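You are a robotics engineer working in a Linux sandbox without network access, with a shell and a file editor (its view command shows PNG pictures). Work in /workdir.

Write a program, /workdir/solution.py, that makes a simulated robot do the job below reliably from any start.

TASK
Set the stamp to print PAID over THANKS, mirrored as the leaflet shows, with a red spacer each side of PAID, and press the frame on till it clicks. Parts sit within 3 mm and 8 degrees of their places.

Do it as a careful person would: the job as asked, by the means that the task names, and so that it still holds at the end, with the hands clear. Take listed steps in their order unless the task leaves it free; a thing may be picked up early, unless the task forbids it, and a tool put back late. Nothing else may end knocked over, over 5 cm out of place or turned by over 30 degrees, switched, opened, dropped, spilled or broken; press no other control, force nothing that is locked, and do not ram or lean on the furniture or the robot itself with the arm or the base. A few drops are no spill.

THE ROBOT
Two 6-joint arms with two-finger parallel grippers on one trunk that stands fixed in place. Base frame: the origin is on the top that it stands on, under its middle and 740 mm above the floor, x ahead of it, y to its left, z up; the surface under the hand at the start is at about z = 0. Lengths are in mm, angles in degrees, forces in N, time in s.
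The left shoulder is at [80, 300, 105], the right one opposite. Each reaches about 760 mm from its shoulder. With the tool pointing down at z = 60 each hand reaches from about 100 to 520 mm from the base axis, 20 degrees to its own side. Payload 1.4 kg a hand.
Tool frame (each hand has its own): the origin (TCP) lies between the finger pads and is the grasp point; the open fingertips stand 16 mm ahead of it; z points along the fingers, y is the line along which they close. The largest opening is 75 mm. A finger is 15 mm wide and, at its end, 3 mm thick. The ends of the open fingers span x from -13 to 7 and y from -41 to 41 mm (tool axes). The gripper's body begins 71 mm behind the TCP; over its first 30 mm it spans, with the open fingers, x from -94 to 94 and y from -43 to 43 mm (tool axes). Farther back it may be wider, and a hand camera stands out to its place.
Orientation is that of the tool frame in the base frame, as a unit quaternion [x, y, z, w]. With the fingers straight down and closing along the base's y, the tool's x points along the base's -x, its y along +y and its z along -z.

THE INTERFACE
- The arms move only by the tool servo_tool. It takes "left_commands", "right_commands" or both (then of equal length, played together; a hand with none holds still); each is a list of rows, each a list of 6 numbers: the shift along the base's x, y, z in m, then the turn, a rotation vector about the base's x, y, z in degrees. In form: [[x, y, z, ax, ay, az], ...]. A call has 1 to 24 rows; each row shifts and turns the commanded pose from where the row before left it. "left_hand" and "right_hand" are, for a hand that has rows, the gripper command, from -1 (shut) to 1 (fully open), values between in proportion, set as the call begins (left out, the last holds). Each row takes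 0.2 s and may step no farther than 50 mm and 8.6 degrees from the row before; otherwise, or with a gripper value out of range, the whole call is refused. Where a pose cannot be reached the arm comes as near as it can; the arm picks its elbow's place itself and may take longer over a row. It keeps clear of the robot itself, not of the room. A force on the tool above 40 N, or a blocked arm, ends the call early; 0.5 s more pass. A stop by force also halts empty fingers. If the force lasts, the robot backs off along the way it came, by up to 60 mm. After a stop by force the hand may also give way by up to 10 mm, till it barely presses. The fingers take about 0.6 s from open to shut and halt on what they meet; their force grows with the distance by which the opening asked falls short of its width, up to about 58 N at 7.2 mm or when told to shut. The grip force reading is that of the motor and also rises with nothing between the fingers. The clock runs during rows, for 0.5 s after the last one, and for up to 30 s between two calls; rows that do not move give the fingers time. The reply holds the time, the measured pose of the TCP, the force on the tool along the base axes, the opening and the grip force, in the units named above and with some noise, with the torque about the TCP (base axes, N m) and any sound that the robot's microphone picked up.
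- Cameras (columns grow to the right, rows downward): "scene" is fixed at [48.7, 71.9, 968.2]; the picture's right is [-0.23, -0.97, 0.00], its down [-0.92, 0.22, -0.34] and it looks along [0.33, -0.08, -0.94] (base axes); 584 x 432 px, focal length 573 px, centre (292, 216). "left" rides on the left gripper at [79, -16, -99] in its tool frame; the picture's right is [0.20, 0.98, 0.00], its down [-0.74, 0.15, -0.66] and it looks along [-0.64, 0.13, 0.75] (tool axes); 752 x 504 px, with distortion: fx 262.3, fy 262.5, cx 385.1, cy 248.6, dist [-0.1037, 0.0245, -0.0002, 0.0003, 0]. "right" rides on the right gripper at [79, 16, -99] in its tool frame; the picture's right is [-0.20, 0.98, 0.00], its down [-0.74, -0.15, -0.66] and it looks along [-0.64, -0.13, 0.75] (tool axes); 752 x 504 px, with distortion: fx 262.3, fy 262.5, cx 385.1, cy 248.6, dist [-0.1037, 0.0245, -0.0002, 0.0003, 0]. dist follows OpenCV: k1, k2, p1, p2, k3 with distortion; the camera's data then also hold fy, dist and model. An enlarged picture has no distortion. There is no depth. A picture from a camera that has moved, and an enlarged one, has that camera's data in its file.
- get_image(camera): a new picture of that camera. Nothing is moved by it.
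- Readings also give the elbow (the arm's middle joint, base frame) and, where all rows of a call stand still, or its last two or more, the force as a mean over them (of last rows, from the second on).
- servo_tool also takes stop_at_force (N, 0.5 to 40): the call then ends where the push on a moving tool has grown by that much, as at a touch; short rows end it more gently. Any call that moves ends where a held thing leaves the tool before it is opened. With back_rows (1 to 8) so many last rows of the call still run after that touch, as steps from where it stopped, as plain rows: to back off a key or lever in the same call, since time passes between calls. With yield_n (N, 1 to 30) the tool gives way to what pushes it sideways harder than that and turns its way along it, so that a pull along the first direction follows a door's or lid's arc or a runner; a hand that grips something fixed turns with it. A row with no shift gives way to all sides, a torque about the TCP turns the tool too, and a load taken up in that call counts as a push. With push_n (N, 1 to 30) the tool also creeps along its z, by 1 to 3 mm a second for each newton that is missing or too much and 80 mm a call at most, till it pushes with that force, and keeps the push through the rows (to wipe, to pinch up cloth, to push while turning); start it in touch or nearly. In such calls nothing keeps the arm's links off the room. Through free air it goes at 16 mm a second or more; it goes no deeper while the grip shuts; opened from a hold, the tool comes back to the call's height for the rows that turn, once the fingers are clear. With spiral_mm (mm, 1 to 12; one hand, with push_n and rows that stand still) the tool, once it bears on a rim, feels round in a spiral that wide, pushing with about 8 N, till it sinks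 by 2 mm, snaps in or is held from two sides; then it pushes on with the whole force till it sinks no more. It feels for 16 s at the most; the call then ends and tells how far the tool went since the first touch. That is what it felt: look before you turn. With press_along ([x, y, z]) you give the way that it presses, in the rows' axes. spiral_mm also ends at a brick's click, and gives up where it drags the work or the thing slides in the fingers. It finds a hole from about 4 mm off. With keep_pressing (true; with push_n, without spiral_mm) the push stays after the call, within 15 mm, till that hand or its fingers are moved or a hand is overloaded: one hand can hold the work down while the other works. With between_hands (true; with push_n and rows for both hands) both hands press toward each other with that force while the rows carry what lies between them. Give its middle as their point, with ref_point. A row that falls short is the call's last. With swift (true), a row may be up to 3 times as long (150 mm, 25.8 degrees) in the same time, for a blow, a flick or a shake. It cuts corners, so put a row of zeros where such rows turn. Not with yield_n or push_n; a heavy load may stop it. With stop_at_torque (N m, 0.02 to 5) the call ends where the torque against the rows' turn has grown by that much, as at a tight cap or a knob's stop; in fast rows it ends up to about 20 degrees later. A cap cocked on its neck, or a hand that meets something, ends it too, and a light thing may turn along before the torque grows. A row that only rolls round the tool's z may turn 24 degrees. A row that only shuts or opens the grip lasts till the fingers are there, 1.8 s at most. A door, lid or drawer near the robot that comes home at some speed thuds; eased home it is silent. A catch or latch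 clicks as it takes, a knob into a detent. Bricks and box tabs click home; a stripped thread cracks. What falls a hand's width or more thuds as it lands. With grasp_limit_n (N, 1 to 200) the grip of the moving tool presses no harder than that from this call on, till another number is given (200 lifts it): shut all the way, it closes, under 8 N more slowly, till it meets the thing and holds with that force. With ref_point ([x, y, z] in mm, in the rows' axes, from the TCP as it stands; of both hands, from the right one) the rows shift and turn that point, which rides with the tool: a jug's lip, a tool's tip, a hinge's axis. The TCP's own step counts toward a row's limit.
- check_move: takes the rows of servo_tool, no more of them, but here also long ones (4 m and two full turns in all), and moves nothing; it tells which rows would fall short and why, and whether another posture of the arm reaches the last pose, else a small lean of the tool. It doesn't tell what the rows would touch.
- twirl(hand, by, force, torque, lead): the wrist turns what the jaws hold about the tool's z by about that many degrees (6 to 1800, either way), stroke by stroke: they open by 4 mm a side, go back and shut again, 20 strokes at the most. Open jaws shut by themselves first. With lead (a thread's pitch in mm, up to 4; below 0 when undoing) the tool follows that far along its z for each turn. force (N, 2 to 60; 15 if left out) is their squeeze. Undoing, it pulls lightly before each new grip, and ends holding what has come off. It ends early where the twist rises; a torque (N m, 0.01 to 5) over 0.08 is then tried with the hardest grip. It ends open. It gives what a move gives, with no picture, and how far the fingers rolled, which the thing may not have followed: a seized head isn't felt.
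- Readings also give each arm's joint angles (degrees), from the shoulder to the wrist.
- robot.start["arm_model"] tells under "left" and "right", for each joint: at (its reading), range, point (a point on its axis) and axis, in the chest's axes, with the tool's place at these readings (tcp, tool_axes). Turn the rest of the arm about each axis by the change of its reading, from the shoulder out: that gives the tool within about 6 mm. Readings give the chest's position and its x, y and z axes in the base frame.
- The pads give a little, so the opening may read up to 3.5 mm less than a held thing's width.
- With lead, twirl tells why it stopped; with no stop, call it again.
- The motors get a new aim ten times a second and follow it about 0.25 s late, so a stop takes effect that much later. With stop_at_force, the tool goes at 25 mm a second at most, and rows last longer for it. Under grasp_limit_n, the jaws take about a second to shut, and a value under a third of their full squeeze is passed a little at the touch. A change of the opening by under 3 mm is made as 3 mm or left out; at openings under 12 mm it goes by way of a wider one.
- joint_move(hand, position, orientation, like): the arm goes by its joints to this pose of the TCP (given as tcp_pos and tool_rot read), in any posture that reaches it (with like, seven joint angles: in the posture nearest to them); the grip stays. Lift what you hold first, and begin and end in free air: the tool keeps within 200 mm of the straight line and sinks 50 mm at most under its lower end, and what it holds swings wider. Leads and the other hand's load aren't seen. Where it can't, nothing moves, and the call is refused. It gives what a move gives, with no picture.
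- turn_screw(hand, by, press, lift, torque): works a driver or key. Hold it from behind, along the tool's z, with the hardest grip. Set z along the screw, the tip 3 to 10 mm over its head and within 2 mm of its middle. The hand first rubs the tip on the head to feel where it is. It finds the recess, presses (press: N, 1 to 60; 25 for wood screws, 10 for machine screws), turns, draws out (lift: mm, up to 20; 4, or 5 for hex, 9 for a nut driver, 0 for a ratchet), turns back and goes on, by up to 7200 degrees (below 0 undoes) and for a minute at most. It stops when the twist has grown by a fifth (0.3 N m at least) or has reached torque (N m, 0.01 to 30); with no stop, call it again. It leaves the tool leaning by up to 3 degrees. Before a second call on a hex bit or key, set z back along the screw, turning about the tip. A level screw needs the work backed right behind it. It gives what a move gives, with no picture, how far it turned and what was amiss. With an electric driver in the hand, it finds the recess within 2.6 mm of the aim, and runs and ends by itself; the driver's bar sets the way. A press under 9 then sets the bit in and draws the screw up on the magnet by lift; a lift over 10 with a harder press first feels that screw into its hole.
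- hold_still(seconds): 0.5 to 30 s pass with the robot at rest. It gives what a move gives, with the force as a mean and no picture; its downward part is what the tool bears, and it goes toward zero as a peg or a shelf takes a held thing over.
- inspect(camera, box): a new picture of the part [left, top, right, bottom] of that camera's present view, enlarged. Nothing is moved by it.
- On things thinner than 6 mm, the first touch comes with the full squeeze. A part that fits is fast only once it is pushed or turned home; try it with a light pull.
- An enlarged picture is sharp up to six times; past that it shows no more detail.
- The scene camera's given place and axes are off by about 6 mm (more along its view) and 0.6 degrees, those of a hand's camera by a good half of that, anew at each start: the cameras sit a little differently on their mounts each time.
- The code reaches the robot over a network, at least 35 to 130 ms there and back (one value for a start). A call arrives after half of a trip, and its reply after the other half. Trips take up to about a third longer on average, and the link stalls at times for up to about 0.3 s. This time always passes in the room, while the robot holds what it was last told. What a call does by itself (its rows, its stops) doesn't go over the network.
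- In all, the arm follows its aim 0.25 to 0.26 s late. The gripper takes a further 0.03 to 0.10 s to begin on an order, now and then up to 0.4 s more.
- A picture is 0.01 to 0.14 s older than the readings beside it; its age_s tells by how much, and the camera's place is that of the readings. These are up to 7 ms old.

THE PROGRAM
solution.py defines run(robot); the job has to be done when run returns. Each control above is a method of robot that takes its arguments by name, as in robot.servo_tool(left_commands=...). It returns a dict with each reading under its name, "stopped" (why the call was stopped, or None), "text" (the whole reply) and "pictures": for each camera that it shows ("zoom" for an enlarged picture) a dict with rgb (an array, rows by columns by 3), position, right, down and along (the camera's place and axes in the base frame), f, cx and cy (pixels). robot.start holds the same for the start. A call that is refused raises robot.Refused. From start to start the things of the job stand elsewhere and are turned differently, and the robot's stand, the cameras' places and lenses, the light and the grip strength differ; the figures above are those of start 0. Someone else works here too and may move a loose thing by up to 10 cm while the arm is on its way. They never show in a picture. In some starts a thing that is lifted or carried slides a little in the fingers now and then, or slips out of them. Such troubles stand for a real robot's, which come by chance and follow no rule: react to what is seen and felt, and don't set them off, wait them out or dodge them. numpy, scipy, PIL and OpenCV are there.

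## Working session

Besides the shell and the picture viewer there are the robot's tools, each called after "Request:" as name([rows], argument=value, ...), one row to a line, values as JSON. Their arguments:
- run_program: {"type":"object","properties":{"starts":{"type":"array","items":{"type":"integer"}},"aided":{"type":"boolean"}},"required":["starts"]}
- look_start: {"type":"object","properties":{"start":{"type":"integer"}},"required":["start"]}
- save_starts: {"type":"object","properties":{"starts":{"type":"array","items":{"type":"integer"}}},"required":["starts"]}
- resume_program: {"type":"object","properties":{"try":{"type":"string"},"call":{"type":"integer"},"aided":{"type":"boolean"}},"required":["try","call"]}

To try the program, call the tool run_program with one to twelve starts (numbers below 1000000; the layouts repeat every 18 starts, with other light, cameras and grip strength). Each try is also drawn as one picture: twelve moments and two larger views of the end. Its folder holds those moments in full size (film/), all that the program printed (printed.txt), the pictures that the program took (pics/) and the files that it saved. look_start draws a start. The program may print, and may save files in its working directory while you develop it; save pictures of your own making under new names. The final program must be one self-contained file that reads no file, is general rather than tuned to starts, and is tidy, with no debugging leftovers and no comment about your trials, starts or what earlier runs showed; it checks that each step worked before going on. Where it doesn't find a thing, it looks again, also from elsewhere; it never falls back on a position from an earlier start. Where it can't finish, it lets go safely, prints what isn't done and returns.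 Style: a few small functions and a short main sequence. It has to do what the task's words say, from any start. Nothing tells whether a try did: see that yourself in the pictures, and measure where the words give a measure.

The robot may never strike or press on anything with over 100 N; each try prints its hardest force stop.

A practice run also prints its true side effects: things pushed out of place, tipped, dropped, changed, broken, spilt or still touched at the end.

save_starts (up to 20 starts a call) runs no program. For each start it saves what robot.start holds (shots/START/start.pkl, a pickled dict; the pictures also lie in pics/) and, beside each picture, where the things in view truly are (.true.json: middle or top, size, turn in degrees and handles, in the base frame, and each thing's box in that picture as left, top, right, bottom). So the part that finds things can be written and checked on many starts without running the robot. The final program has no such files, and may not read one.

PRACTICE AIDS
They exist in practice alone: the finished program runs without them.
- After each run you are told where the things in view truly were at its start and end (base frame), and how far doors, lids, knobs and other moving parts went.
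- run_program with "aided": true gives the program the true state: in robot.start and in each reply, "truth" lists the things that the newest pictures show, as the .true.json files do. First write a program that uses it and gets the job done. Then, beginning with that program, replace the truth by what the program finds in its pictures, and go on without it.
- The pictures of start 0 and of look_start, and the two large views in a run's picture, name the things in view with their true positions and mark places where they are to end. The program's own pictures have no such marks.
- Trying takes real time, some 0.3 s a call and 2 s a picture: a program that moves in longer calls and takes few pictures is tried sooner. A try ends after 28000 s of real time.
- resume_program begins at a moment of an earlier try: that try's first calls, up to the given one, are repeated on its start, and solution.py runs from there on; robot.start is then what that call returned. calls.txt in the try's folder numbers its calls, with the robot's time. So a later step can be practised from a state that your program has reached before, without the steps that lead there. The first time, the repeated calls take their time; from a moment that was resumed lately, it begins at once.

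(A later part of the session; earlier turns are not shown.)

```bash
cd /workdir; wc -l src/*.py; cat src/a_geo.py src/b_shapes.py src/c_vision.py
```

```text
  102 src/a_geo.py
  121 src/b_shapes.py
  201 src/c_vision.py
  226 src/d_arm.py
  178 src/e_ground.py
  138 src/f_plan.py
  172 src/g_act.py
  193 src/h_stamp.py
  115 src/z_main.py
 1446 total
from contextlib import suppress
from copy import copy
from functools import lru_cache
from itertools import cycle, islice, product

import cv2
import numpy as np
from numpy.linalg import inv, norm
from scipy.spatial.transform import Rotation


class Setback(Exception):
    """A step did not work."""


class OutOfReach(Setback):
    """This arm cannot do the step."""


class Slip(Setback):
    """The held thing has left the fingers."""

    def __init__(self, thing):
        super().__init__(f"the {thing.name} is not in the fingers")
        self.thing = thing


# ---------------------------------------------------------------- geometry (mm, degrees)


def rot(x=0.0, y=0.0, z=0.0):
    """The rotation with this rotation vector."""
    return cv2.Rodrigues(np.radians([x, y, z], dtype=float))[0]


def rotvec(R):
    return Rotation.from_matrix(R[:3, :3]).as_rotvec(degrees=True)


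def pose(p=(0, 0, 0), R=np.eye(3)):
    T = np.eye(4)
    T[:3, :3], T[:3, 3] = R, p
    return T


def turn(x=0.0, y=0.0, z=0.0):
    return pose(R=rot(x, y, z))


def raised(T, height):
    return pose((0, 0, height)) @ T


def apply(T, points):
    return np.asarray(points, float) @ T[:3, :3].T + T[:3, 3]


def nudge(T, d):
    return T @ pose(d[:3], rot(*d[3:]))


def offset(A, B):
    """Shift and turn from pose A to pose B, in A's axes."""
    M = inv(A) @ B
    return np.r_[M[:3, 3], rotvec(M)]


def unit(v):
    return v / (norm(v, axis=-1, keepdims=True) + 1e-9)


def apart(a, b):
    return norm(a[:2] - b[:2])


def heading(v):
    return np.degrees(np.arctan2(v[1], v[0]))


def aligning(a, b):
    """The least rotation that takes direction a to direction b."""
    axis = np.cross(a, b)
    return rot(*unit(axis) * np.degrees(np.arctan2(norm(axis), np.dot(a, b))))


def box(x, y, z):
    """A box from its ranges, as rows of least and greatest corner."""
    return np.sort(np.array([x, y, z], float).T, axis=0)


def lattice_points(corners, pitch):
    """Points on a box's faces, at most this far apart."""
    points = np.array(list(product(*(np.linspace(a, b, int((b - a) / pitch) + 2) for a, b in corners.T))))
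    return points[(points[:, None] == corners).any((1, 2))]


def hidden(points, eye, boxes):
    """Which points one of the boxes hides from the eye."""
    ray = (eye - points + 1e-9)[:, None]
    a, b = ((boxes[:, 0] + .1) - points[:, None]) / ray, ((boxes[:, 1] - .1) - points[:, None]) / ray
    return (np.maximum(np.minimum(a, b).max(2), 0) < np.minimum(np.maximum(a, b).min(2), 1)).any(1)


# ---------------------------------------------------------------- the parts

SPACER, UNREAD, MOUNT, FRAME = "spacer", "unread block", "mount", "frame"
BEND = [(np.sin(a), np.cos(a)) for a in np.radians(np.arange(0, 181, 30))]
S_HALF = [(0, 0), (1.5, .35), (2.8, 1.2), (3.35, 2.5), (2.9, 3.8), (1.6, 4.7), (0, 5), (-1.8, 4.6), (-3.1, 3.4)]
GLYPHS = {  # middle lines of the 2 mm strokes, mirrored, as seen on an upright block
    "P": [[(3.2, -5), (3.2, 5)] + [(-.5 - 3 * s, 2.15 + 2.85 * c) for s, c in BEND] + [(3.2, -.7)]],
    "A": [[(-4, -5), (0, 5), (4, -5)], [(-2.7, -1.8), (2.7, -1.8)]],
    "I": [[(0, -5), (0, 5)]],
    "D": [[(3.6, -5), (3.6, 5)] + [(.8 - 4.45 * s, 5 * c) for s, c in BEND] + [(3.6, -5)]],
    "T": [[(-4, 5), (4, 5)], [(0, -5), (0, 5)]],
    "H": [[(-3.5, -5), (-3.5, 5)], [(3.5, -5), (3.5, 5)], [(-3.5, 0), (3.5, 0)]],
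    "N": [[(-3.4, 5), (-3.4, -5), (3.4, 5), (3.4, -5)]],
    "K": [[(3.2, -5), (3.2, 5)], [(-3.3, 5), (3.2, -1.2)], [(-3.8, -5), (.9, .9)]],
    "S": [S_HALF, [(-x, -y) for x, y in S_HALF]],
    "L": [[(3.1, 5), (3.1, -5), (-3.3, -5)]],
    "E": [[(-3.2, 5), (3.4, 5), (3.4, -5), (-3.2, -5)], [(-2.3, 0), (3.4, 0)]],
}
X, Y, Z = np.eye(3)


def strokes(letter):
    return np.array([pair for line in GLYPHS.get(letter, []) for pair in zip(line, line[1:])], float)


def stroke_distance(points, letter):
    a, b = strokes(letter).transpose(1, 0, 2)
    d = points[..., None, :2] - a
    t = np.clip((d * (b - a)).sum(-1) / ((b - a) ** 2).sum(-1), 0, 1)
    return norm(d - t[..., None] * (b - a), axis=-1).min(-1)


def along(a, b, step):
    """The middles of equal parts of a line, and one part as a vector."""
    n = max(1, round(norm(b - a) / step))
    return [(a + (b - a) * (i + .5) / n, (b - a) / n) for i in range(n)]


def box_edges(corners, step, bevel):
    """Edge samples of a box with bevelled ends: place, run, two lines, three face normals."""
    axes = np.eye(3)
    for i, j, k in ((0, 1, 2), (1, 2, 0), (2, 0, 1)):
        for a, b in ((0, 0), (0, 1), (1, 0), (1, 1)):
            base = axes[j] * corners[a, j] + axes[k] * corners[b, k]
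            one, other, cut = axes[j] * (2 * a - 1), axes[k] * (2 * b - 1), bevel * (i < 2)
            for p, run in along(base + axes[i] * (corners[0, i] + 1), base + axes[i] * (corners[1, i] - 1), step):
                yield p, run, p - cut * other, p - cut * one, one, one + other, other


def glyph_edges(letter, step):
    """Edge samples, as in box_edges, of the raised letter."""
    for a, b in strokes(letter):
        for p, run in along(np.r_[a, 14], np.r_[b, 14], step):
            for side in (np.cross(unit(run), Z), np.cross(Z, unit(run))):
                if stroke_distance(p + 1.6 * side, letter) > 1.4:
                    yield p + side - Z, run, p + side, p + side - 2 * Z, Z, side, 0 * Z


class Shape:
    """The edges of a part made of boxes."""

    def __init__(self, boxes, step, bevel=1.0, letter=None):
        self.boxes = self.own_boxes = np.array(boxes)
        self.rows = self.own_rows = np.array([*(e for b in boxes for e in box_edges(b, step, bevel)), *glyph_edges(letter, step)])
        self.radius = norm(self.boxes, axis=2).max()
        self.size = np.ptp(self.boxes, (0, 1))
        self.points = lattice_points(np.array([self.boxes.min((0, 1)), self.boxes.max((0, 1))]), 9)

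    def fill(self, parts):
        """From now on it looks as it does with these parts in it."""
        self.boxes = np.vstack([self.own_boxes] + [p.shape.boxes + p.place for p in parts])
        self.rows = np.vstack([self.own_rows] + [p.shape.rows + np.outer([1, 0, 1, 1, 0, 0, 0], p.place) for p in parts])

    def scaled(self, factors):
        shape = copy(self)
        shape.boxes, shape.rows = self.boxes * factors, self.rows * factors
        return shape

    def edges(self, eye):
        """What the eye sees: places, runs, the two lines of each edge and how plain each line is."""
        rows = self.rows[~hidden(self.rows[:, 0], eye, self.boxes)]
        front = (((eye - rows[:, :1]) * rows[:, 4:]).sum(2) > 0).astype(int)
        weight = np.array([0, 1, .35])[front[:, :2] + front[:, 1:]]
        seen = weight.any(1)
        return rows[seen, 0], rows[seen, 1], rows[seen, 2:4], weight[seen]


def bars(length, rail, bar, z):
    """The two end bars, two rails and middle bar that both the mount and the frame have."""
    return [box((-length, length), (-bar, bar), z)] + [
        b for s in (-1, 1) for b in (box((s * length, s * 54), (-29, 29), z),
                                     box((-length, length), (s * rail, s * 29), z))]


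SHAPES = {name: Shape([box((-7, 7), (-8, 8), (-12, 12))], 1.6, letter=name) for name in [*GLYPHS, UNREAD]}
SHAPES[SPACER] = Shape([box((-7, 7), (-8, 8), (-10.5, 10.5))], 1.6)
SHAPES[MOUNT] = Shape(bars(42.9, 23.75, 7.25, (-9, 0)) + [box((-54, 54), (-29, 29), (-35, -9))], 4, .85)
SHAPES[FRAME] = Shape(bars(43.2, 24.05, 6.95, (-4.4, 4.4)), 4, .95)
GRID = np.stack(np.meshgrid(np.arange(-9, 9.1, .5), np.arange(-9, 9.1, .5), [13]), -1)[:, :, 0]
TEMPLATES = {name: np.clip(1.7 - stroke_distance(GRID[5:-5, 6:-6], name), 0, 1).astype("f4") for name in GLYPHS}


class Thing:
    """A part and its pose."""

    def __init__(self, name, T):
        self.name, self.T = name, T

    shape = property(lambda self: SHAPES[self.name or UNREAD])
    place = property(lambda self: self.T[:3, 3])
    points = property(lambda self: apply(self.T, self.shape.points))
    foot = property(lambda self: self.points[:, 2].min())
    upright = property(lambda self: self.T[2, 2] > .9)
    width = property(lambda self: self.shape.size[abs(self.T[1, :3]).argmax()])  # along y, the line of a grip

    def likenesses(self):
        """The poses in which it looks the same."""
        flips = [turn(), turn(x=180)] if self.name == SPACER else [turn()]
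        turns = [turn(), turn(z=180)] if self.name in (*"HINS", SPACER, FRAME, MOUNT, UNREAD) else [turn()]
        return [self.T @ flip @ half for flip in flips for half in turns]

# ---------------------------------------------------------------- seeing


def camera_pose(picture):
    return pose(picture["position"], rot(*rotvec(np.array([picture["right"], picture["down"], picture["along"]]).T)))


class View:
    """A hand camera's picture, with the camera's place."""

    def __init__(self, picture, T, screens=()):
        self.T, self.eye, self.to_camera = T, T[:3, 3], inv(T)
        self.picture, self.screens = picture, list(screens)  # screens: (pose, boxes) of what stands in the way
        self.f = np.array([picture["f"], picture.get("fy", picture["f"])])
        self.centre = np.array([picture["cx"], picture["cy"]]) - .5
        self.k1, self.k2 = picture.get("dist", (0, 0))[:2]
        self.size = np.array(picture["rgb"].shape[1::-1])
        r, g, b = cv2.split(np.log(cv2.GaussianBlur(picture["rgb"].astype("f4"), (0, 0), .8) + 12))
        self.image = cv2.merge([g, 3 * ((r + b) / 2 - g), r - b])  # brightness, lack of green, warmth

    def pixels(self, points):
        q = apply(self.to_camera, points)
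        x = q[..., :2] / np.maximum(q[..., 2:], 1)
        r = np.minimum((x * x).sum(-1, keepdims=True), 5)
        return self.centre + self.f * x * (1 + self.k1 * r + self.k2 * r * r)

    def rays(self, uv):
        x = seen = (uv - self.centre) / self.f
        for _ in range(8):
            r = (x * x).sum(-1, keepdims=True)
            x = seen / (1 + self.k1 * r + self.k2 * r * r)
        return unit(x @ self.T[:3, :2].T + self.T[:3, 2])

    def scale(self, point):
        """Pixels a millimetre at this point."""
        return norm(self.pixels(point + self.T[:3, 0]) - self.pixels(point))

    def sample(self, uv, image=None):
        image = self.image if image is None else image
        values = cv2.remap(image, uv.reshape(len(uv), -1, 2).astype("f4"), None, cv2.INTER_LINEAR,
                           borderMode=cv2.BORDER_REPLICATE)
        return values.reshape(uv.shape[:-1] + image.shape[2:])

    def shows(self, points):
        uv = self.pixels(points)
        seen = ((uv > 3) & (uv < self.size - 4)).all(-1)
        for T, boxes in self.screens:
            seen &= ~hidden(apply(inv(T), points), apply(inv(T), self.eye), boxes)
        return seen


def edge_peaks(view, lines, weight, run, normal, spread):
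    """Offsets along the normals at which the picture has an edge, with their strengths."""
    steps, half = np.linspace(-3 * spread - 1, 3 * spread + 1, 33), max(1, spread / 3)
    across = (steps[:, None] + [-half, half])[:, :, None, None] * normal[:, None, None, None, None]
    lengthwise = np.linspace(-.5, .5, 7)[:, None] * run[:, None, None, None, None]
    colour = view.sample(view.pixels(lines)[:, :, None, None, None] + across + lengthwise).mean(4)
    contrast = np.sqrt(norm(colour[:, :, :, 1] - colour[:, :, :, 0], axis=3) + .02) - .2
    g = np.maximum((contrast * weight[..., None]).sum(1), 0)
    left, mid, right = g[:, :-2], g[:, 1:-1], g[:, 2:]
    between = np.clip((right - left) / (2 * (2 * mid - left - right) + 1e-9), -.5, .5) * (steps[1] - steps[0])
    return steps[1:-1] + between, (mid / (g.max(1, keepdims=True) + .05)) ** 2 * ((mid > left) & (mid >= right))


def fit(view, shape, T, spreads=None, slack=(10, 10, 10, 4, 4, 4)):
    """Pull a pose onto the picture's edges. Gives the pose and the share of edges that were found."""
    start, prior, share = T, np.diag(1 / np.square(slack)), 0
    for spread in spreads or (1.5, 1, .6, .4, .25, .15)[0 if shape.radius > 30 else 2:]:
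        spread = max(spread * view.scale(T[:3, 3]), .6)
        points, runs, lines, weight = shape.edges(apply(inv(T), view.eye))
        seen = view.shows(apply(T, points))
        if seen.mean() < .25:
            return T, 0
        points, runs, lines, weight = points[seen], runs[seen], lines[seen], weight[seen]
        uv = view.pixels(apply(T, points))
        run = view.pixels(apply(T, points + runs)) - uv
        normal = unit(run[:, ::-1] * [-1, 1])
        J = np.stack([((view.pixels(apply(nudge(T, e / 100), points)) - uv) * normal).sum(1) * 100
                      for e in np.eye(6)], 1)
        places, strength = edge_peaks(view, apply(T, lines), weight, run, normal, spread)
        worth = weight.max(1) * norm(run, axis=1) / norm(run, axis=1).mean()
        step = np.zeros(6)
        for _ in range(5):
            w = strength * np.exp(-.5 * ((places - (J @ step)[:, None]) / spread) ** 2)
            aim, found = (w * places).sum(1) / (w.sum(1) + 1e-9), w.sum(1) / (w.sum(1) + .15)
            k = found * worth / (2 * spread ** 2)
            step = np.linalg.solve(J.T @ (J * k[:, None]) + prior, J.T @ (k * aim) + prior @ offset(T, start))
        T, share = nudge(T, step), np.average(found, weights=worth) / .85
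    return T, share


def search(view, shape, poses, reach, cell):
    """Slide each pose across the picture to where its edges agree best. The best come first."""
    centre = poses[0][:3, 3]
    pitch, mid = view.scale(centre) * cell, view.pixels(centre)
    r = int(reach / cell)
    n = int(1.4 * shape.radius / cell) + r
    ticks = np.arange(-n, n + 1) * pitch
    crop = view.sample(mid + np.stack(np.meshgrid(ticks, ticks), -1), cv2.GaussianBlur(view.image, (0, 0), pitch / 2))
    gx, gy = cv2.Sobel(crop, -1, 1, 0) / 4, cv2.Sobel(crop, -1, 0, 1) / 4
    layers = []
    for a in np.arange(12) * np.pi / 12:
        c, s = float(np.cos(a)), float(np.sin(a))
        edge = np.maximum(norm(gx * c + gy * s, axis=2) - norm(gy * c - gx * s, axis=2), 0)
        layers.append(cv2.GaussianBlur(edge / (edge + .1), (0, 0), .8))
    windows = np.lib.stride_tricks.sliding_window_view(np.array(layers), (2 * r + 1, 2 * r + 1), (1, 2))
    results = []
    for T in poses:
        _, runs, lines, weight = shape.edges(apply(inv(T), view.eye))
        points = lines[np.arange(len(lines)), weight.argmax(1)]
        uv = view.pixels(apply(T, points))
        run = view.pixels(apply(T, points + runs)) - uv
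        layer = np.rint(np.arctan2(run[:, 0], -run[:, 1]) * 12 / np.pi).astype(int) % 12
        u, v = np.clip(np.rint((uv - mid) / pitch).astype(int) + n - r, 0, 2 * (n - r)).T
        worth = (weight.max(1) * norm(run, axis=1) * (.05 + view.shows(apply(T, points)))).astype("f4")
        scores = np.tensordot(worth / worth.sum(), windows[layer, v, u], 1)
        row, column = np.unravel_index(scores.argmax(), scores.shape)
        results.append((scores.max(), pose(view.T[:3, :2] @ [column - r, row - r] * cell) @ T))
    return [T for _, T in sorted(results, key=lambda result: -result[0])]


def ink_map(view, point):
    """How much darker than their surroundings strokes of a letter's width are."""
    width = int(3.2 * view.scale(point)) * 2 + 1
    return cv2.morphologyEx(view.image[..., 0], cv2.MORPH_BLACKHAT, np.ones((width, width), "u1"))


def read_letter(view, ink, T):
    """The letter on the block's +z end: agreement, name and the pose in which it is upright."""
    results = []
    for quarter in range(4):
        turned = T @ turn(z=90 * quarter)
        face = view.sample(view.pixels(apply(turned, GRID)), ink)
        for name, template in TEMPLATES.items():
            _, score, _, (u, v) = cv2.minMaxLoc(cv2.matchTemplate(face, template, cv2.TM_CCOEFF_NORMED))
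            results.append((score * min(1, face.std() / .12), name, turned @ pose(((u - 6) / 2, (v - 5) / 2, 0))))
    return max(results, key=lambda result: result[0])


def name_block(view, ink, T):
    """Work out what a box-shaped fit is. Gives a score, the name and the pose."""
    T = T if (view.eye - T[:3, 3]) @ T[:3, 2] > 0 else T @ turn(x=180)
    eye = unit(apply(inv(T), view.eye))
    agreement, name, upright = read_letter(view, ink, T)
    results = []
    if agreement > .55 and eye[2] > .3:
        upright, share = fit(view, SHAPES[name], upright)
        results.append((share + read_letter(view, ink, upright)[0] - .8, name, upright))
    T, share = fit(view, SHAPES[UNREAD], T, (.25, .15))
    end = GRID[10:-10, 10:-10]
    sides = [(end * [1, 2, 0] + [0, 0, 7 * np.sign(eye[0])])[..., [2, 0, 1]],
             (end * [1, 2, 0] + [0, 0, 8 * np.sign(eye[1])])[..., [0, 2, 1]]]
    on_end, on_side = (np.percentile(view.sample(view.pixels(apply(T, p)), ink), 85)
                       for p in (end, sides[int(abs(eye[1]) > abs(eye[0]))]))
    doubt = .05 + .3 * (on_side > .25) + .15 * (abs(T[2, 2]) > .5)
    return results + [(share - doubt, UNREAD, T if on_end > .3 else T @ turn(x=180))]


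def red(view, T):
    return np.median(view.sample(view.pixels(apply(T, GRID[10:-10, 12:-12] - 4 * Z)))[..., 1]) > .6


def plain(view, point):
    """Whether the picture has no edges around a point."""
    patch = view.sample(view.pixels(point + GRID * (1.5, 1.5, 0) @ view.T[:3, :3].T), cv2.GaussianBlur(view.image, (0, 0), 2))
    return np.percentile(norm(np.gradient(patch, .75, axis=(0, 1)), axis=(0, 3)), 95) < .17


def resting_poses(view, point, rests, yaws, scales=(1, .94, 1.06)):
    return [pose(view.eye + (point - view.eye) * s, rot(z=yaw) @ rest) for s in scales for rest in rests for yaw in yaws]


def identify(view, kind, point):
    """The name and pose of the thing near this point; no name if nothing fits."""
    shape, ink, results = SHAPES[kind], ink_map(view, point), []
    large = kind in (MOUNT, FRAME)
    for rests in ([np.eye(3)], [rot(x=90), rot(y=90)])[:2 - large]:
        poses = resting_poses(view, point, rests, range(0, 360 if kind == MOUNT else 180, 5 if large else 10))
        for T in search(view, shape, poses, *((24, 1.5) if large else (9, .7)))[:4]:
            T, share = fit(view, shape, T)
            results += name_block(view, ink, T) if kind == UNREAD else [(share, kind, T)]
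    score, name, T = max(results, key=lambda result: result[0])
    resting = abs(T[2, :3]).max() > .98 and abs(T[2, 3] - point[2]) < 27
    if not (resting and (score > .48 if large else score > .7 and red(view, T) == (name == SPACER))):
        return None, pose(point)
    return name, T @ turn(x=180) if name == SPACER and T[2, 2] < -.5 else T


def follow(view, thing, reach, slack=(10, 10, 10, 2, 2, 4)):
    """Find a thing again within this reach of where it was. Tells whether that worked."""
    large = thing.shape.radius > 30
    poses = [pose((thing.place - view.eye) * s) @ thing.T for s in ((0, -.07, .07) if reach > 10 else (0,))]
    fits = [fit(view, thing.shape, T, slack=slack) for T in search(view, thing.shape, poses, reach, 1 if large else .7)]
    T, share = max(fits, key=lambda result: result[1])
    if reach > 10:
        T, share = fit(view, thing.shape, T, slack=slack)
    found = share > (.45 if large else .66)
    if found:
        thing.T = T
    return found
```

```bash
cd /workdir; cat src/d_arm.py src/e_ground.py
```

```text
# ---------------------------------------------------------------- the arms

DOWN = turn(y=180)
TIP = np.array([3.3, 0, 15.5])  # where a thing's middle line meets the fingers' ends
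WRIST = (-44, 0, -165)
FOREARM = lattice_points(box((-150, 70), (-38, 38), (0, 100)), 20)  # from the wrist, x outward


@lru_cache(maxsize=None)
def hand_boxes(gap):
    """Slices of the fingers, the gripper's body and the camera."""
    fingers = [box((z - 22, 8), (s * gap / 2, s * (gap / 2 + np.interp(z, (-50, -14, 12), (25, 7.5, 4)))), (z - 4, z + 4))
               for z in range(12, -70, -8) for s in (-1, 1)]
    return np.array(fingers + [box((-94, 20), (-45, 45), (-170, -68)), box((60, 102), (-32, 32), (-125, -85))])


@lru_cache(maxsize=None)
def hand_points(gap):
    return np.vstack([lattice_points(corners, 9) for corners in hand_boxes(gap)])


def row(A, B):
    return [*(B[:3, 3] - A[:3, 3]) / 1000, *rotvec(B[:3, :3] @ A[:3, :3].T)]


def rows(poses):
    return np.array([row(A, B) for A, B in zip(poses, poses[1:])])


class Chain:
    """An arm's joints."""

    def __init__(self, start, name):
        model, chest = start["arm_model"][name], pose(start["chest position"], np.transpose(start["chest axes"]))
        self.used = np.any(model["axis"], 1)
        self.axes = unit(np.array(model["axis"])[self.used] @ chest[:3, :3].T)
        self.points = apply(chest, model["point"])[self.used]
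        self.home, self.limits = np.array(model["at"])[self.used], np.array(model["range"])[self.used]
        self.limits[2, 0] = 35  # a straighter elbow makes the hand unsteady
        self.tool = chest @ pose(model["tcp"], rot(*rotvec(np.transpose(model["tool_axes"]))))

    def forward(self, q):
        """The tool's pose and its Jacobian."""
        T, axes, points = np.eye(4), [], []
        for axis, point, angle in zip(self.axes, self.points, q - self.home):
            axes.append(T[:3, :3] @ axis)
            points.append(apply(T, point))
            R = rot(*axis * angle)
            T = T @ pose(point - R @ point, R)
        T = T @ self.tool
        return T, np.c_[np.radians(np.cross(axes, T[:3, 3] - points)), axes].T

    def bearing(self, T):
        return heading(apply(T, WRIST) - self.points[0])

    def solve(self, T):
        """The joint angles for a pose and the least margin to their limits."""
        bearing, sense = self.bearing(T), self.axes[0, 2]
        q = np.array([sense * bearing, 15, 90, 70, 90, -sense * ((heading(T[:3, 1]) - bearing + 90) % 360 - 180)])
        for _ in range(15):
            reached, J = self.forward(q)
            error = np.multiply(row(reached, T), [1000, 1000, 1000, 1, 1, 1])
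            if abs(error).max() < .02:
                return q, min((q - self.limits[:, 0]).min(), (self.limits[:, 1] - q).min())
            step = np.linalg.solve(J.T @ J + 1e-3 * np.eye(6), J.T @ error)
            q = q + step * min(1, 25 / abs(step).max())
        return q, -99


class Arm:
    """An arm with its gripper and camera. Its poses are the readings, levelled by what the camera has seen."""

    def __init__(self, robot, name):
        self.robot, self.name, self.chain = robot, name, Chain(robot.start, name)
        self.foot, self.inward = self.chain.points[0] * [1, 1, 0], -np.sign(self.chain.points[0, 1])
        self.load, self.heard = None, ""  # load: what it holds, posed in the tool's axes
        self.missed = []  # poses that it was sent to in vain
        self.read(robot.start)
        self.given_camera = inv(self.reading) @ camera_pose(robot.start["pictures"][name])
        self.camera, self.tilts = self.given_camera, []  # tilts: (place, what the readings lack there)
        self.wide = View(robot.start["pictures"][name], self.camera)

    def read(self, reply):
        position, quaternion = reply[f"{self.name}_tcp_pos"], reply[f"{self.name}_tool_rot"]
        self.reading = pose(position, Rotation.from_quat(quaternion).as_matrix())
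        self.joints = np.array(reply[f"{self.name}_joint angles"])[self.chain.used]
        self.gap, self.force = reply[f"{self.name}_finger_gap"], np.array(reply[f"{self.name}_ft_force"])
        self.heard += str(reply.get("heard", ""))
        if self.load and self.gap < self.load.width - 6:
            thing, self.load = self.carried(), None
            raise Slip(Thing(thing.name, raised(thing.T, -thing.foot)))
        return reply

    def levelling(self, T):
        swing = rot(z=self.chain.bearing(T))
        _, tilt = min(self.tilts, key=lambda entry: apart(entry[0], T[:3, 3]), default=(None, np.eye(3)))
        return swing @ tilt @ swing.T

    def as_read(self, T):
        return pose(T[:3, 3], self.levelling(T).T @ T[:3, :3])

    @property
    def pose(self):
        return pose(self.reading[:3, 3], self.levelling(self.reading) @ self.reading[:3, :3])

    def level(self, thing):
        """Learn the hand's true tilt here from a thing that rests on the table, and set its pose right."""
        before, here, swing = self.pose, self.reading[:3, 3], rot(z=self.chain.bearing(self.reading))
        up = thing.T[:3, abs(thing.T[2, :3]).argmax()]
        step = rotvec(aligning(up * np.sign(up[2]), Z))
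        tilt = swing.T @ rot(*unit(step) * min(norm(step), 3)) @ self.levelling(self.reading) @ swing
        self.tilts = [entry for entry in self.tilts if apart(entry[0], here) > 60] + [(here, tilt)]
        thing.T = self.pose @ inv(before) @ thing.T

    def misses(self, point):
        return sum(apart(T[:3, 3], point) < 40 for T in self.missed)

    def holds(self, name):
        return bool(self.load) and self.load.name == name

    def carried(self):
        return Thing(self.load.name, self.pose @ self.load.T)

    def points(self, T, gap=None):
        """Points of the forearm and the hand at this pose: with its load, or open this wide."""
        held = [self.load.points] if self.load and gap is None else []
        return np.vstack([apply(pose(apply(T, WRIST), rot(z=self.chain.bearing(T))), FOREARM),
                          apply(T, np.vstack([hand_points(round(gap or self.gap))] + held))])

    def play(self, steps, gap=None, **options):
        if gap is not None:
            options[f"{self.name}_hand"] = float(np.clip(gap / 37.5 - 1, -1, 1))
        for i in range(0, len(steps), 24):
            options[f"{self.name}_commands"] = np.array(steps[i:i + 24], float).tolist()
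            reply = self.read(self.robot.servo_tool(**options))
            if reply["stopped"]:
                break
        return reply

    def grip(self, gap, **options):
        return self.play([[0] * 6] * 5, gap, **options)

    def move(self, T, step=20, **options):
        """In a straight line."""
        whole = np.array(row(self.reading, self.as_read(T)))
        n = int(max(norm(whole[:3]) * 1000 / step, norm(whole[3:]) / 6)) + 1
        return self.play([whole / n] * n, **options)

    def ease(self, *poses):
        """The least margin to the joints' limits at these poses."""
        return min(self.chain.solve(self.as_read(T))[1] for T in poses)

    def reaches(self, *poses):
        return self.ease(*poses) > 2

    def path(self, *poses):
        """Poses, a row apart, on the way by the joints from where the arm stands through these."""
        corners, way = [self.joints] + [self.chain.solve(self.as_read(T))[0] for T in poses], []
        for a, b in zip(corners, corners[1:]):
            for n in range(int(abs(b - a).max() / 6) + 1, 200):
                leg = [self.chain.forward(q)[0] for q in np.linspace(a, b, n + 1)]
                if (norm(rows(leg).reshape(n, 2, 3), axis=2) < (.035, 8)).all():
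                    break
            way += leg[bool(way):]
        return way

    def objection(self, *poses):
        """What the robot has against going through these poses, if anything."""
        way = self.path(*poses)
        way = [way[i] for i in np.unique(np.linspace(0, len(way) - 1, 25).round().astype(int))]
        return self.robot.check_move(**{f"{self.name}_commands": rows(way).tolist()})["text"].partition("fall short")[2]

    def polar(self, radius, bearing, height, lean=0, roll=0):
        """A pose about the arm's foot. The bearing counts toward the other arm, the lean is outward."""
        return (pose(self.foot) @ turn(z=bearing * self.inward) @ pose((radius, 0, height)) @ turn(y=-lean)
                @ turn(z=roll) @ DOWN)

    def hubs(self, T):
        """Poses from which to travel: high over this one, and drawn in toward the arm's foot."""
        radius, bearing = self.place_of(T[:3, 3])
        roll = (heading(T[:3, 1]) - heading(T[:3, 3] - self.foot) + 90) % 360 - 180
        return self.polar(np.clip(radius, 150, 290), bearing, 135, 0, np.clip(roll, -90, 90)), self.polar(165, bearing, 125, 18)

    def place_of(self, point):
        """The radius and bearing of a point."""
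        return norm((point - self.foot)[:2]), heading(point - self.foot) * self.inward

    def look(self, point=None, radius=0, hiding=False):
        """The whole picture, or an enlarged one that shows this far around a point."""
        if point is None:
            picture = self.robot.get_image(camera=self.name)["pictures"][self.name]
        else:
            point = apply(inv(self.pose), point)
            half = np.clip(radius * self.wide.scale(point), 42, 250) * np.array([1.49, 1])
            middle = np.clip(self.wide.pixels(point), half, self.wide.size - half)
            corners = np.r_[middle - half, middle + half].round().astype(int).tolist()
            picture = self.robot.inspect(camera=self.name, box=corners)["pictures"]["zoom"]
        self.reading = camera_pose(picture) @ inv(self.given_camera)
        return self.view(picture, hiding)

    def view(self, picture, hiding=False):
        screens = [(self.pose, hand_boxes(round(self.gap + 2 * bool(self.load)))[:-1])]
        if self.load and hiding:
            screens.append((self.pose @ self.load.T, self.load.shape.boxes))
        return View(picture, self.pose @ self.camera, screens)

    def calibrate(self, views):
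        """Place the camera by the fingertips, which are dark in all of these like views."""
        view = View(views[0].picture, self.given_camera)
        light, ticks, sides, wanted = np.exp(np.max([v.image[..., 0] for v in views], 0)), np.arange(-12, 12, .1), [], []
        for side in (-1, 1):
            tip = np.array([6.5, side * (self.gap / 2 + 1.6), 15])
            uv = view.pixels(tip) + np.stack(np.meshgrid(ticks, ticks), -1) * view.scale(tip)
            shade = view.sample(uv, light)
            dark = (shade < (np.percentile(shade, 3) + np.median(shade)) / 2).astype("u1")
            narrow = cv2.morphologyEx(dark, cv2.MORPH_TOPHAT, np.ones((1, 101), "u1"))
            _, labels, stats, _ = cv2.connectedComponentsWithStats(narrow)
            finger = 1 + stats[1:, cv2.CC_STAT_AREA].argmax()
            end = slice(stats[finger, cv2.CC_STAT_TOP], stats[finger, cv2.CC_STAT_TOP] + 12)
            ray = view.rays(uv[end][labels[end] == finger].mean(0))
            sides.append(np.eye(3) - np.outer(ray, ray))
            wanted.append(sides[-1] @ tip)
        self.camera = pose(np.linalg.solve(sum(sides), sum(wanted)), self.given_camera[:3, :3])
        self.wide = View(self.wide.picture, self.camera)


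# ---------------------------------------------------------------- the table from above

CELL = 2
TABLE = np.stack(np.meshgrid(np.arange(-250, 750, CELL), np.arange(-550, 550, CELL), [10], indexing="ij"), -1)[:, :, 0]
PLATES = (abs(abs(TABLE[..., :2] - (60, 0)) - (0, 300)) < (44, 108)).all(-1)  # on which the arms stand


def disc(radius):
    return cv2.getStructuringElement(cv2.MORPH_ELLIPSE, (int(radius / CELL) * 2 + 1,) * 2)


def morph(mask, operation, radius):
    return cv2.morphologyEx(mask.astype("u1"), operation, disc(radius)) > 0


def room(mask):
    """How far each cell is from the mask's edge."""
    return CELL * np.minimum(cv2.distanceTransform(mask.astype("u1"), cv2.DIST_L2, 5), 999)


def patches(mask):
    """The connected parts of a mask, each as a mask."""
    count, labels = cv2.connectedComponents(mask.astype("u1"))
    return (labels == i for i in range(1, count))


def cells(points):
    index = np.rint((points[..., :2] - TABLE[0, 0, :2]) / CELL).astype(int)
    return tuple(np.moveaxis(np.clip(index, 0, np.subtract(TABLE.shape[:2], 1)), -1, 0))


class Overhead:
    """A view laid flat on the table, sorted by colour into ground (table or board) and things."""

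    def __init__(self, view):
        rays = unit(TABLE - view.eye)
        self.eye, self.steep = view.eye, -rays[..., 2]
        seen = (self.steep > .48) & (rays @ view.T[:3, 2] > .45) & ~PLATES
        seen[seen] = view.shows(TABLE[seen])
        self.seen = morph(seen, cv2.MORPH_ERODE, 4)
        _, pink, warmth = cv2.split(view.sample(view.pixels(TABLE)))
        tint = pink / 3 - .12 * warmth
        values = np.sort(tint[self.seen])
        third = len(values) // 3
        self.tint = tint - values[third // 2 + (values[third:] - values[:-third]).argmin()]
        self.blue = self.seen & (warmth < np.percentile(warmth[self.seen & (self.tint < .02)], 20) - .5)
        self.other = morph(self.seen & (self.tint > .04) & ~self.blue, cv2.MORPH_CLOSE, 2)
        self.ground = self.seen & ~self.other & ~self.blue
        inner = morph(self.ground, cv2.MORPH_ERODE, 4)
        warmest, coldest = (s * cv2.dilate(np.where(inner, s * warmth, -9), disc(6)) for s in (1, -1))
        self.step = warmest - coldest > .3  # the board's edges

    def spots(self):
        """Patches of the size of a part: the likely kind and the middle of each, the nearest first."""
        large = morph(self.other, cv2.MORPH_OPEN, 17)
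        frames = morph(morph(self.blue, cv2.MORPH_CLOSE, 14), cv2.MORPH_OPEN, 14)
        small = morph(self.other & ~morph(large | frames, cv2.MORPH_DILATE, 4), cv2.MORPH_OPEN, 4)
        spots = []
        for kind, mask, least, most, height, rim in ((UNREAD, small, 130, 1500, 16, 6), (MOUNT, large, 4000, 16000, 32, 12),
                                                     (FRAME, frames, 4000, 9000, 10, 12)):
            for patch in patches(mask):
                middle, around = TABLE[patch].mean(0), morph(patch, cv2.MORPH_DILATE, rim) & ~patch
                if (least < patch.sum() * CELL ** 2 < most and self.ground[around].mean() > .5
                        and self.steep[cells(middle)] > .6 and trunk_room(np.linspace(middle, self.eye, 20)) > 10):
                    spacer = kind == UNREAD and np.median(self.tint[patch]) > .17
                    spots.append((SPACER if spacer else kind, at_height(self.eye, middle, height)))
        return sorted(spots, key=lambda spot: norm(spot[1] - self.eye))


def at_height(eye, point, height):
    return eye + (point - eye) * (eye[2] - height) / (eye[2] - point[2])


class Bench:
    """What the hands have seen of the table."""

    def __init__(self):
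        self.things, self.steep = [], np.zeros(TABLE.shape[:2])
        self.staged, self.tried = np.zeros(3), []  # where a part was last set down, and where blocks were laid flat
        self.ground, self.step, self.swings = self.steep > 0, self.steep > 0, cycle((0, -10, 10))

    def named(self, *names):
        return [thing for thing in self.things if thing.name in names]

    def known(self, kind, point):
        """The thing that a spot is taken to be."""
        kinds = (kind,) if kind in (MOUNT, FRAME, SPACER) else (*GLYPHS, UNREAD)
        near = [t for t in self.named(*kinds) if apart(t.place, point) < 14 + t.shape.radius * .7]
        return min(near, key=lambda thing: apart(thing.place, point), default=None)

    def remove(self, *things):
        self.things = [thing for thing in self.things if thing not in things]

    def forget_blocks(self):
        """They stay as things in the way."""
        for thing in self.named(*GLYPHS, UNREAD, SPACER):
            thing.name = None

    def examine(self, arm, kind, point):
        """Enlarge a spot and note what it is."""
        view = arm.look(point, SHAPES[kind].radius + 18)
        name, T = identify(view, kind, point)
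        if name is None and kind in (SPACER, UNREAD):
            name, T = identify(view, UNREAD if kind == SPACER else SPACER, point)
        old, new = self.known(name or kind, point), Thing(name, T)
        if name is None and (old or kind in (MOUNT, FRAME) or plain(view, point)):
            return None
        self.remove(old, *self.named(*{name} & {MOUNT, FRAME}), *(t for t in self.named(None) if apart(t.place, point) < 25))
        self.things.append(new)
        return new if name else None

    def register(self, flat, spots):
        """Shift the things in view together onto their spots, for each arm's readings err in a way of their own."""
        things = [t for t in self.things if t.name != MOUNT and flat.steep[cells(t.place)] > .55]
        shifts = np.array([(point - t.place) * (1, 1, 0) for t in things for _, point in spots if apart(point, t.place) < 35])
        agreeing = max((shifts[norm(shifts - shift, axis=1) < 7] for shift in sorted(shifts, key=norm)), key=len, default=[])
        for thing in things if len(agreeing) > 2 else []:
            thing.T = pose(agreeing.mean(0)) @ thing.T

    def scan(self, arm, near=None):
        """Bring up to date what the hand's camera shows. Gives the thing nearest to the point, looked at closely."""
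        view = arm.look(hiding=True)
        flat = Overhead(view)
        spots = sorted(flat.spots(), key=lambda spot: 0 if near is None else apart(spot[1], near))
        self.register(flat, spots)
        first = self.examine(arm, *spots[0]) if spots else None
        if first:
            arm.level(first)
        flat = Overhead(arm.view(view.picture, hiding=True))
        better = flat.seen & (flat.steep > np.minimum(self.steep, .8))
        self.steep[better], self.ground[better], self.step[better] = flat.steep[better], flat.ground[better], flat.step[better]
        bare, found = room(flat.ground & (flat.steep > .6)) > 20, [first]
        for kind, point in flat.spots():
            thing = self.known(kind, point)
            if thing is None or thing not in found and thing.name == UNREAD and thing.upright:
                thing = self.examine(arm, kind, point)
            elif thing not in found and kind not in (MOUNT, FRAME) and flat.steep[cells(point)] > .75:
                thing.T[:3, 3] = at_height(flat.eye, point, thing.place[2])
            found.append(thing)
        self.things = [t for t in self.things if t in found or t.name == MOUNT or not (
            bare[cells(t.place)] or any(f.name == t.name and apart(f.place, t.place) < 40 for f in filter(None, found)))]
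        for large in self.named(MOUNT, FRAME):
            self.things = [t for t in self.things if t.name in (MOUNT, FRAME) or (
                abs(apply(inv(large.T), t.place))[:2] > ((50, 25) if t.name else (66, 42))).any()]
        return first

    def solid(self):
        """Where large things stand, or nothing has been seen."""
        return morph(~self.ground, cv2.MORPH_OPEN, 42)

    def heights(self, margin, without=None):
        """How high things may stand in each cell. The leaflet ahead leans back."""
        heights = np.where(TABLE[..., 0] > 300, 2 * room(morph(self.solid(), cv2.MORPH_DILATE, margin)), 0).astype("f4")
        for thing in self.things:
            if thing is not without:
                outline = cv2.convexHull(np.stack(cells(thing.points)[::-1], 1).astype("i4"))
                top = 53 if thing.name == MOUNT else np.ptp(thing.points[:, 2]) + 10
                layer = cv2.dilate(cv2.fillConvexPoly(0 * heights, outline, float(top)), disc(margin))
                heights = np.maximum(heights, layer)
        return heights


def trunk_room(points):
    """How far the points stay from the robot's trunk, which has a wide foot and reaches back as it rises."""
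    x, y, z = points.T
    return (np.hypot(x - np.clip(x, -.33 * np.maximum(z - 80, 0), 0), y) - np.interp(z, (35, 50, 80), (50, 38, 30))).min()


def headroom(heights, points):
    """How far the points stay above the things."""
    below = heights[cells(points)]
    return np.where(below > 0, points[:, 2] - below, 99).min()


def clearance(heights, points):
    return min(headroom(heights, points), trunk_room(points))
```

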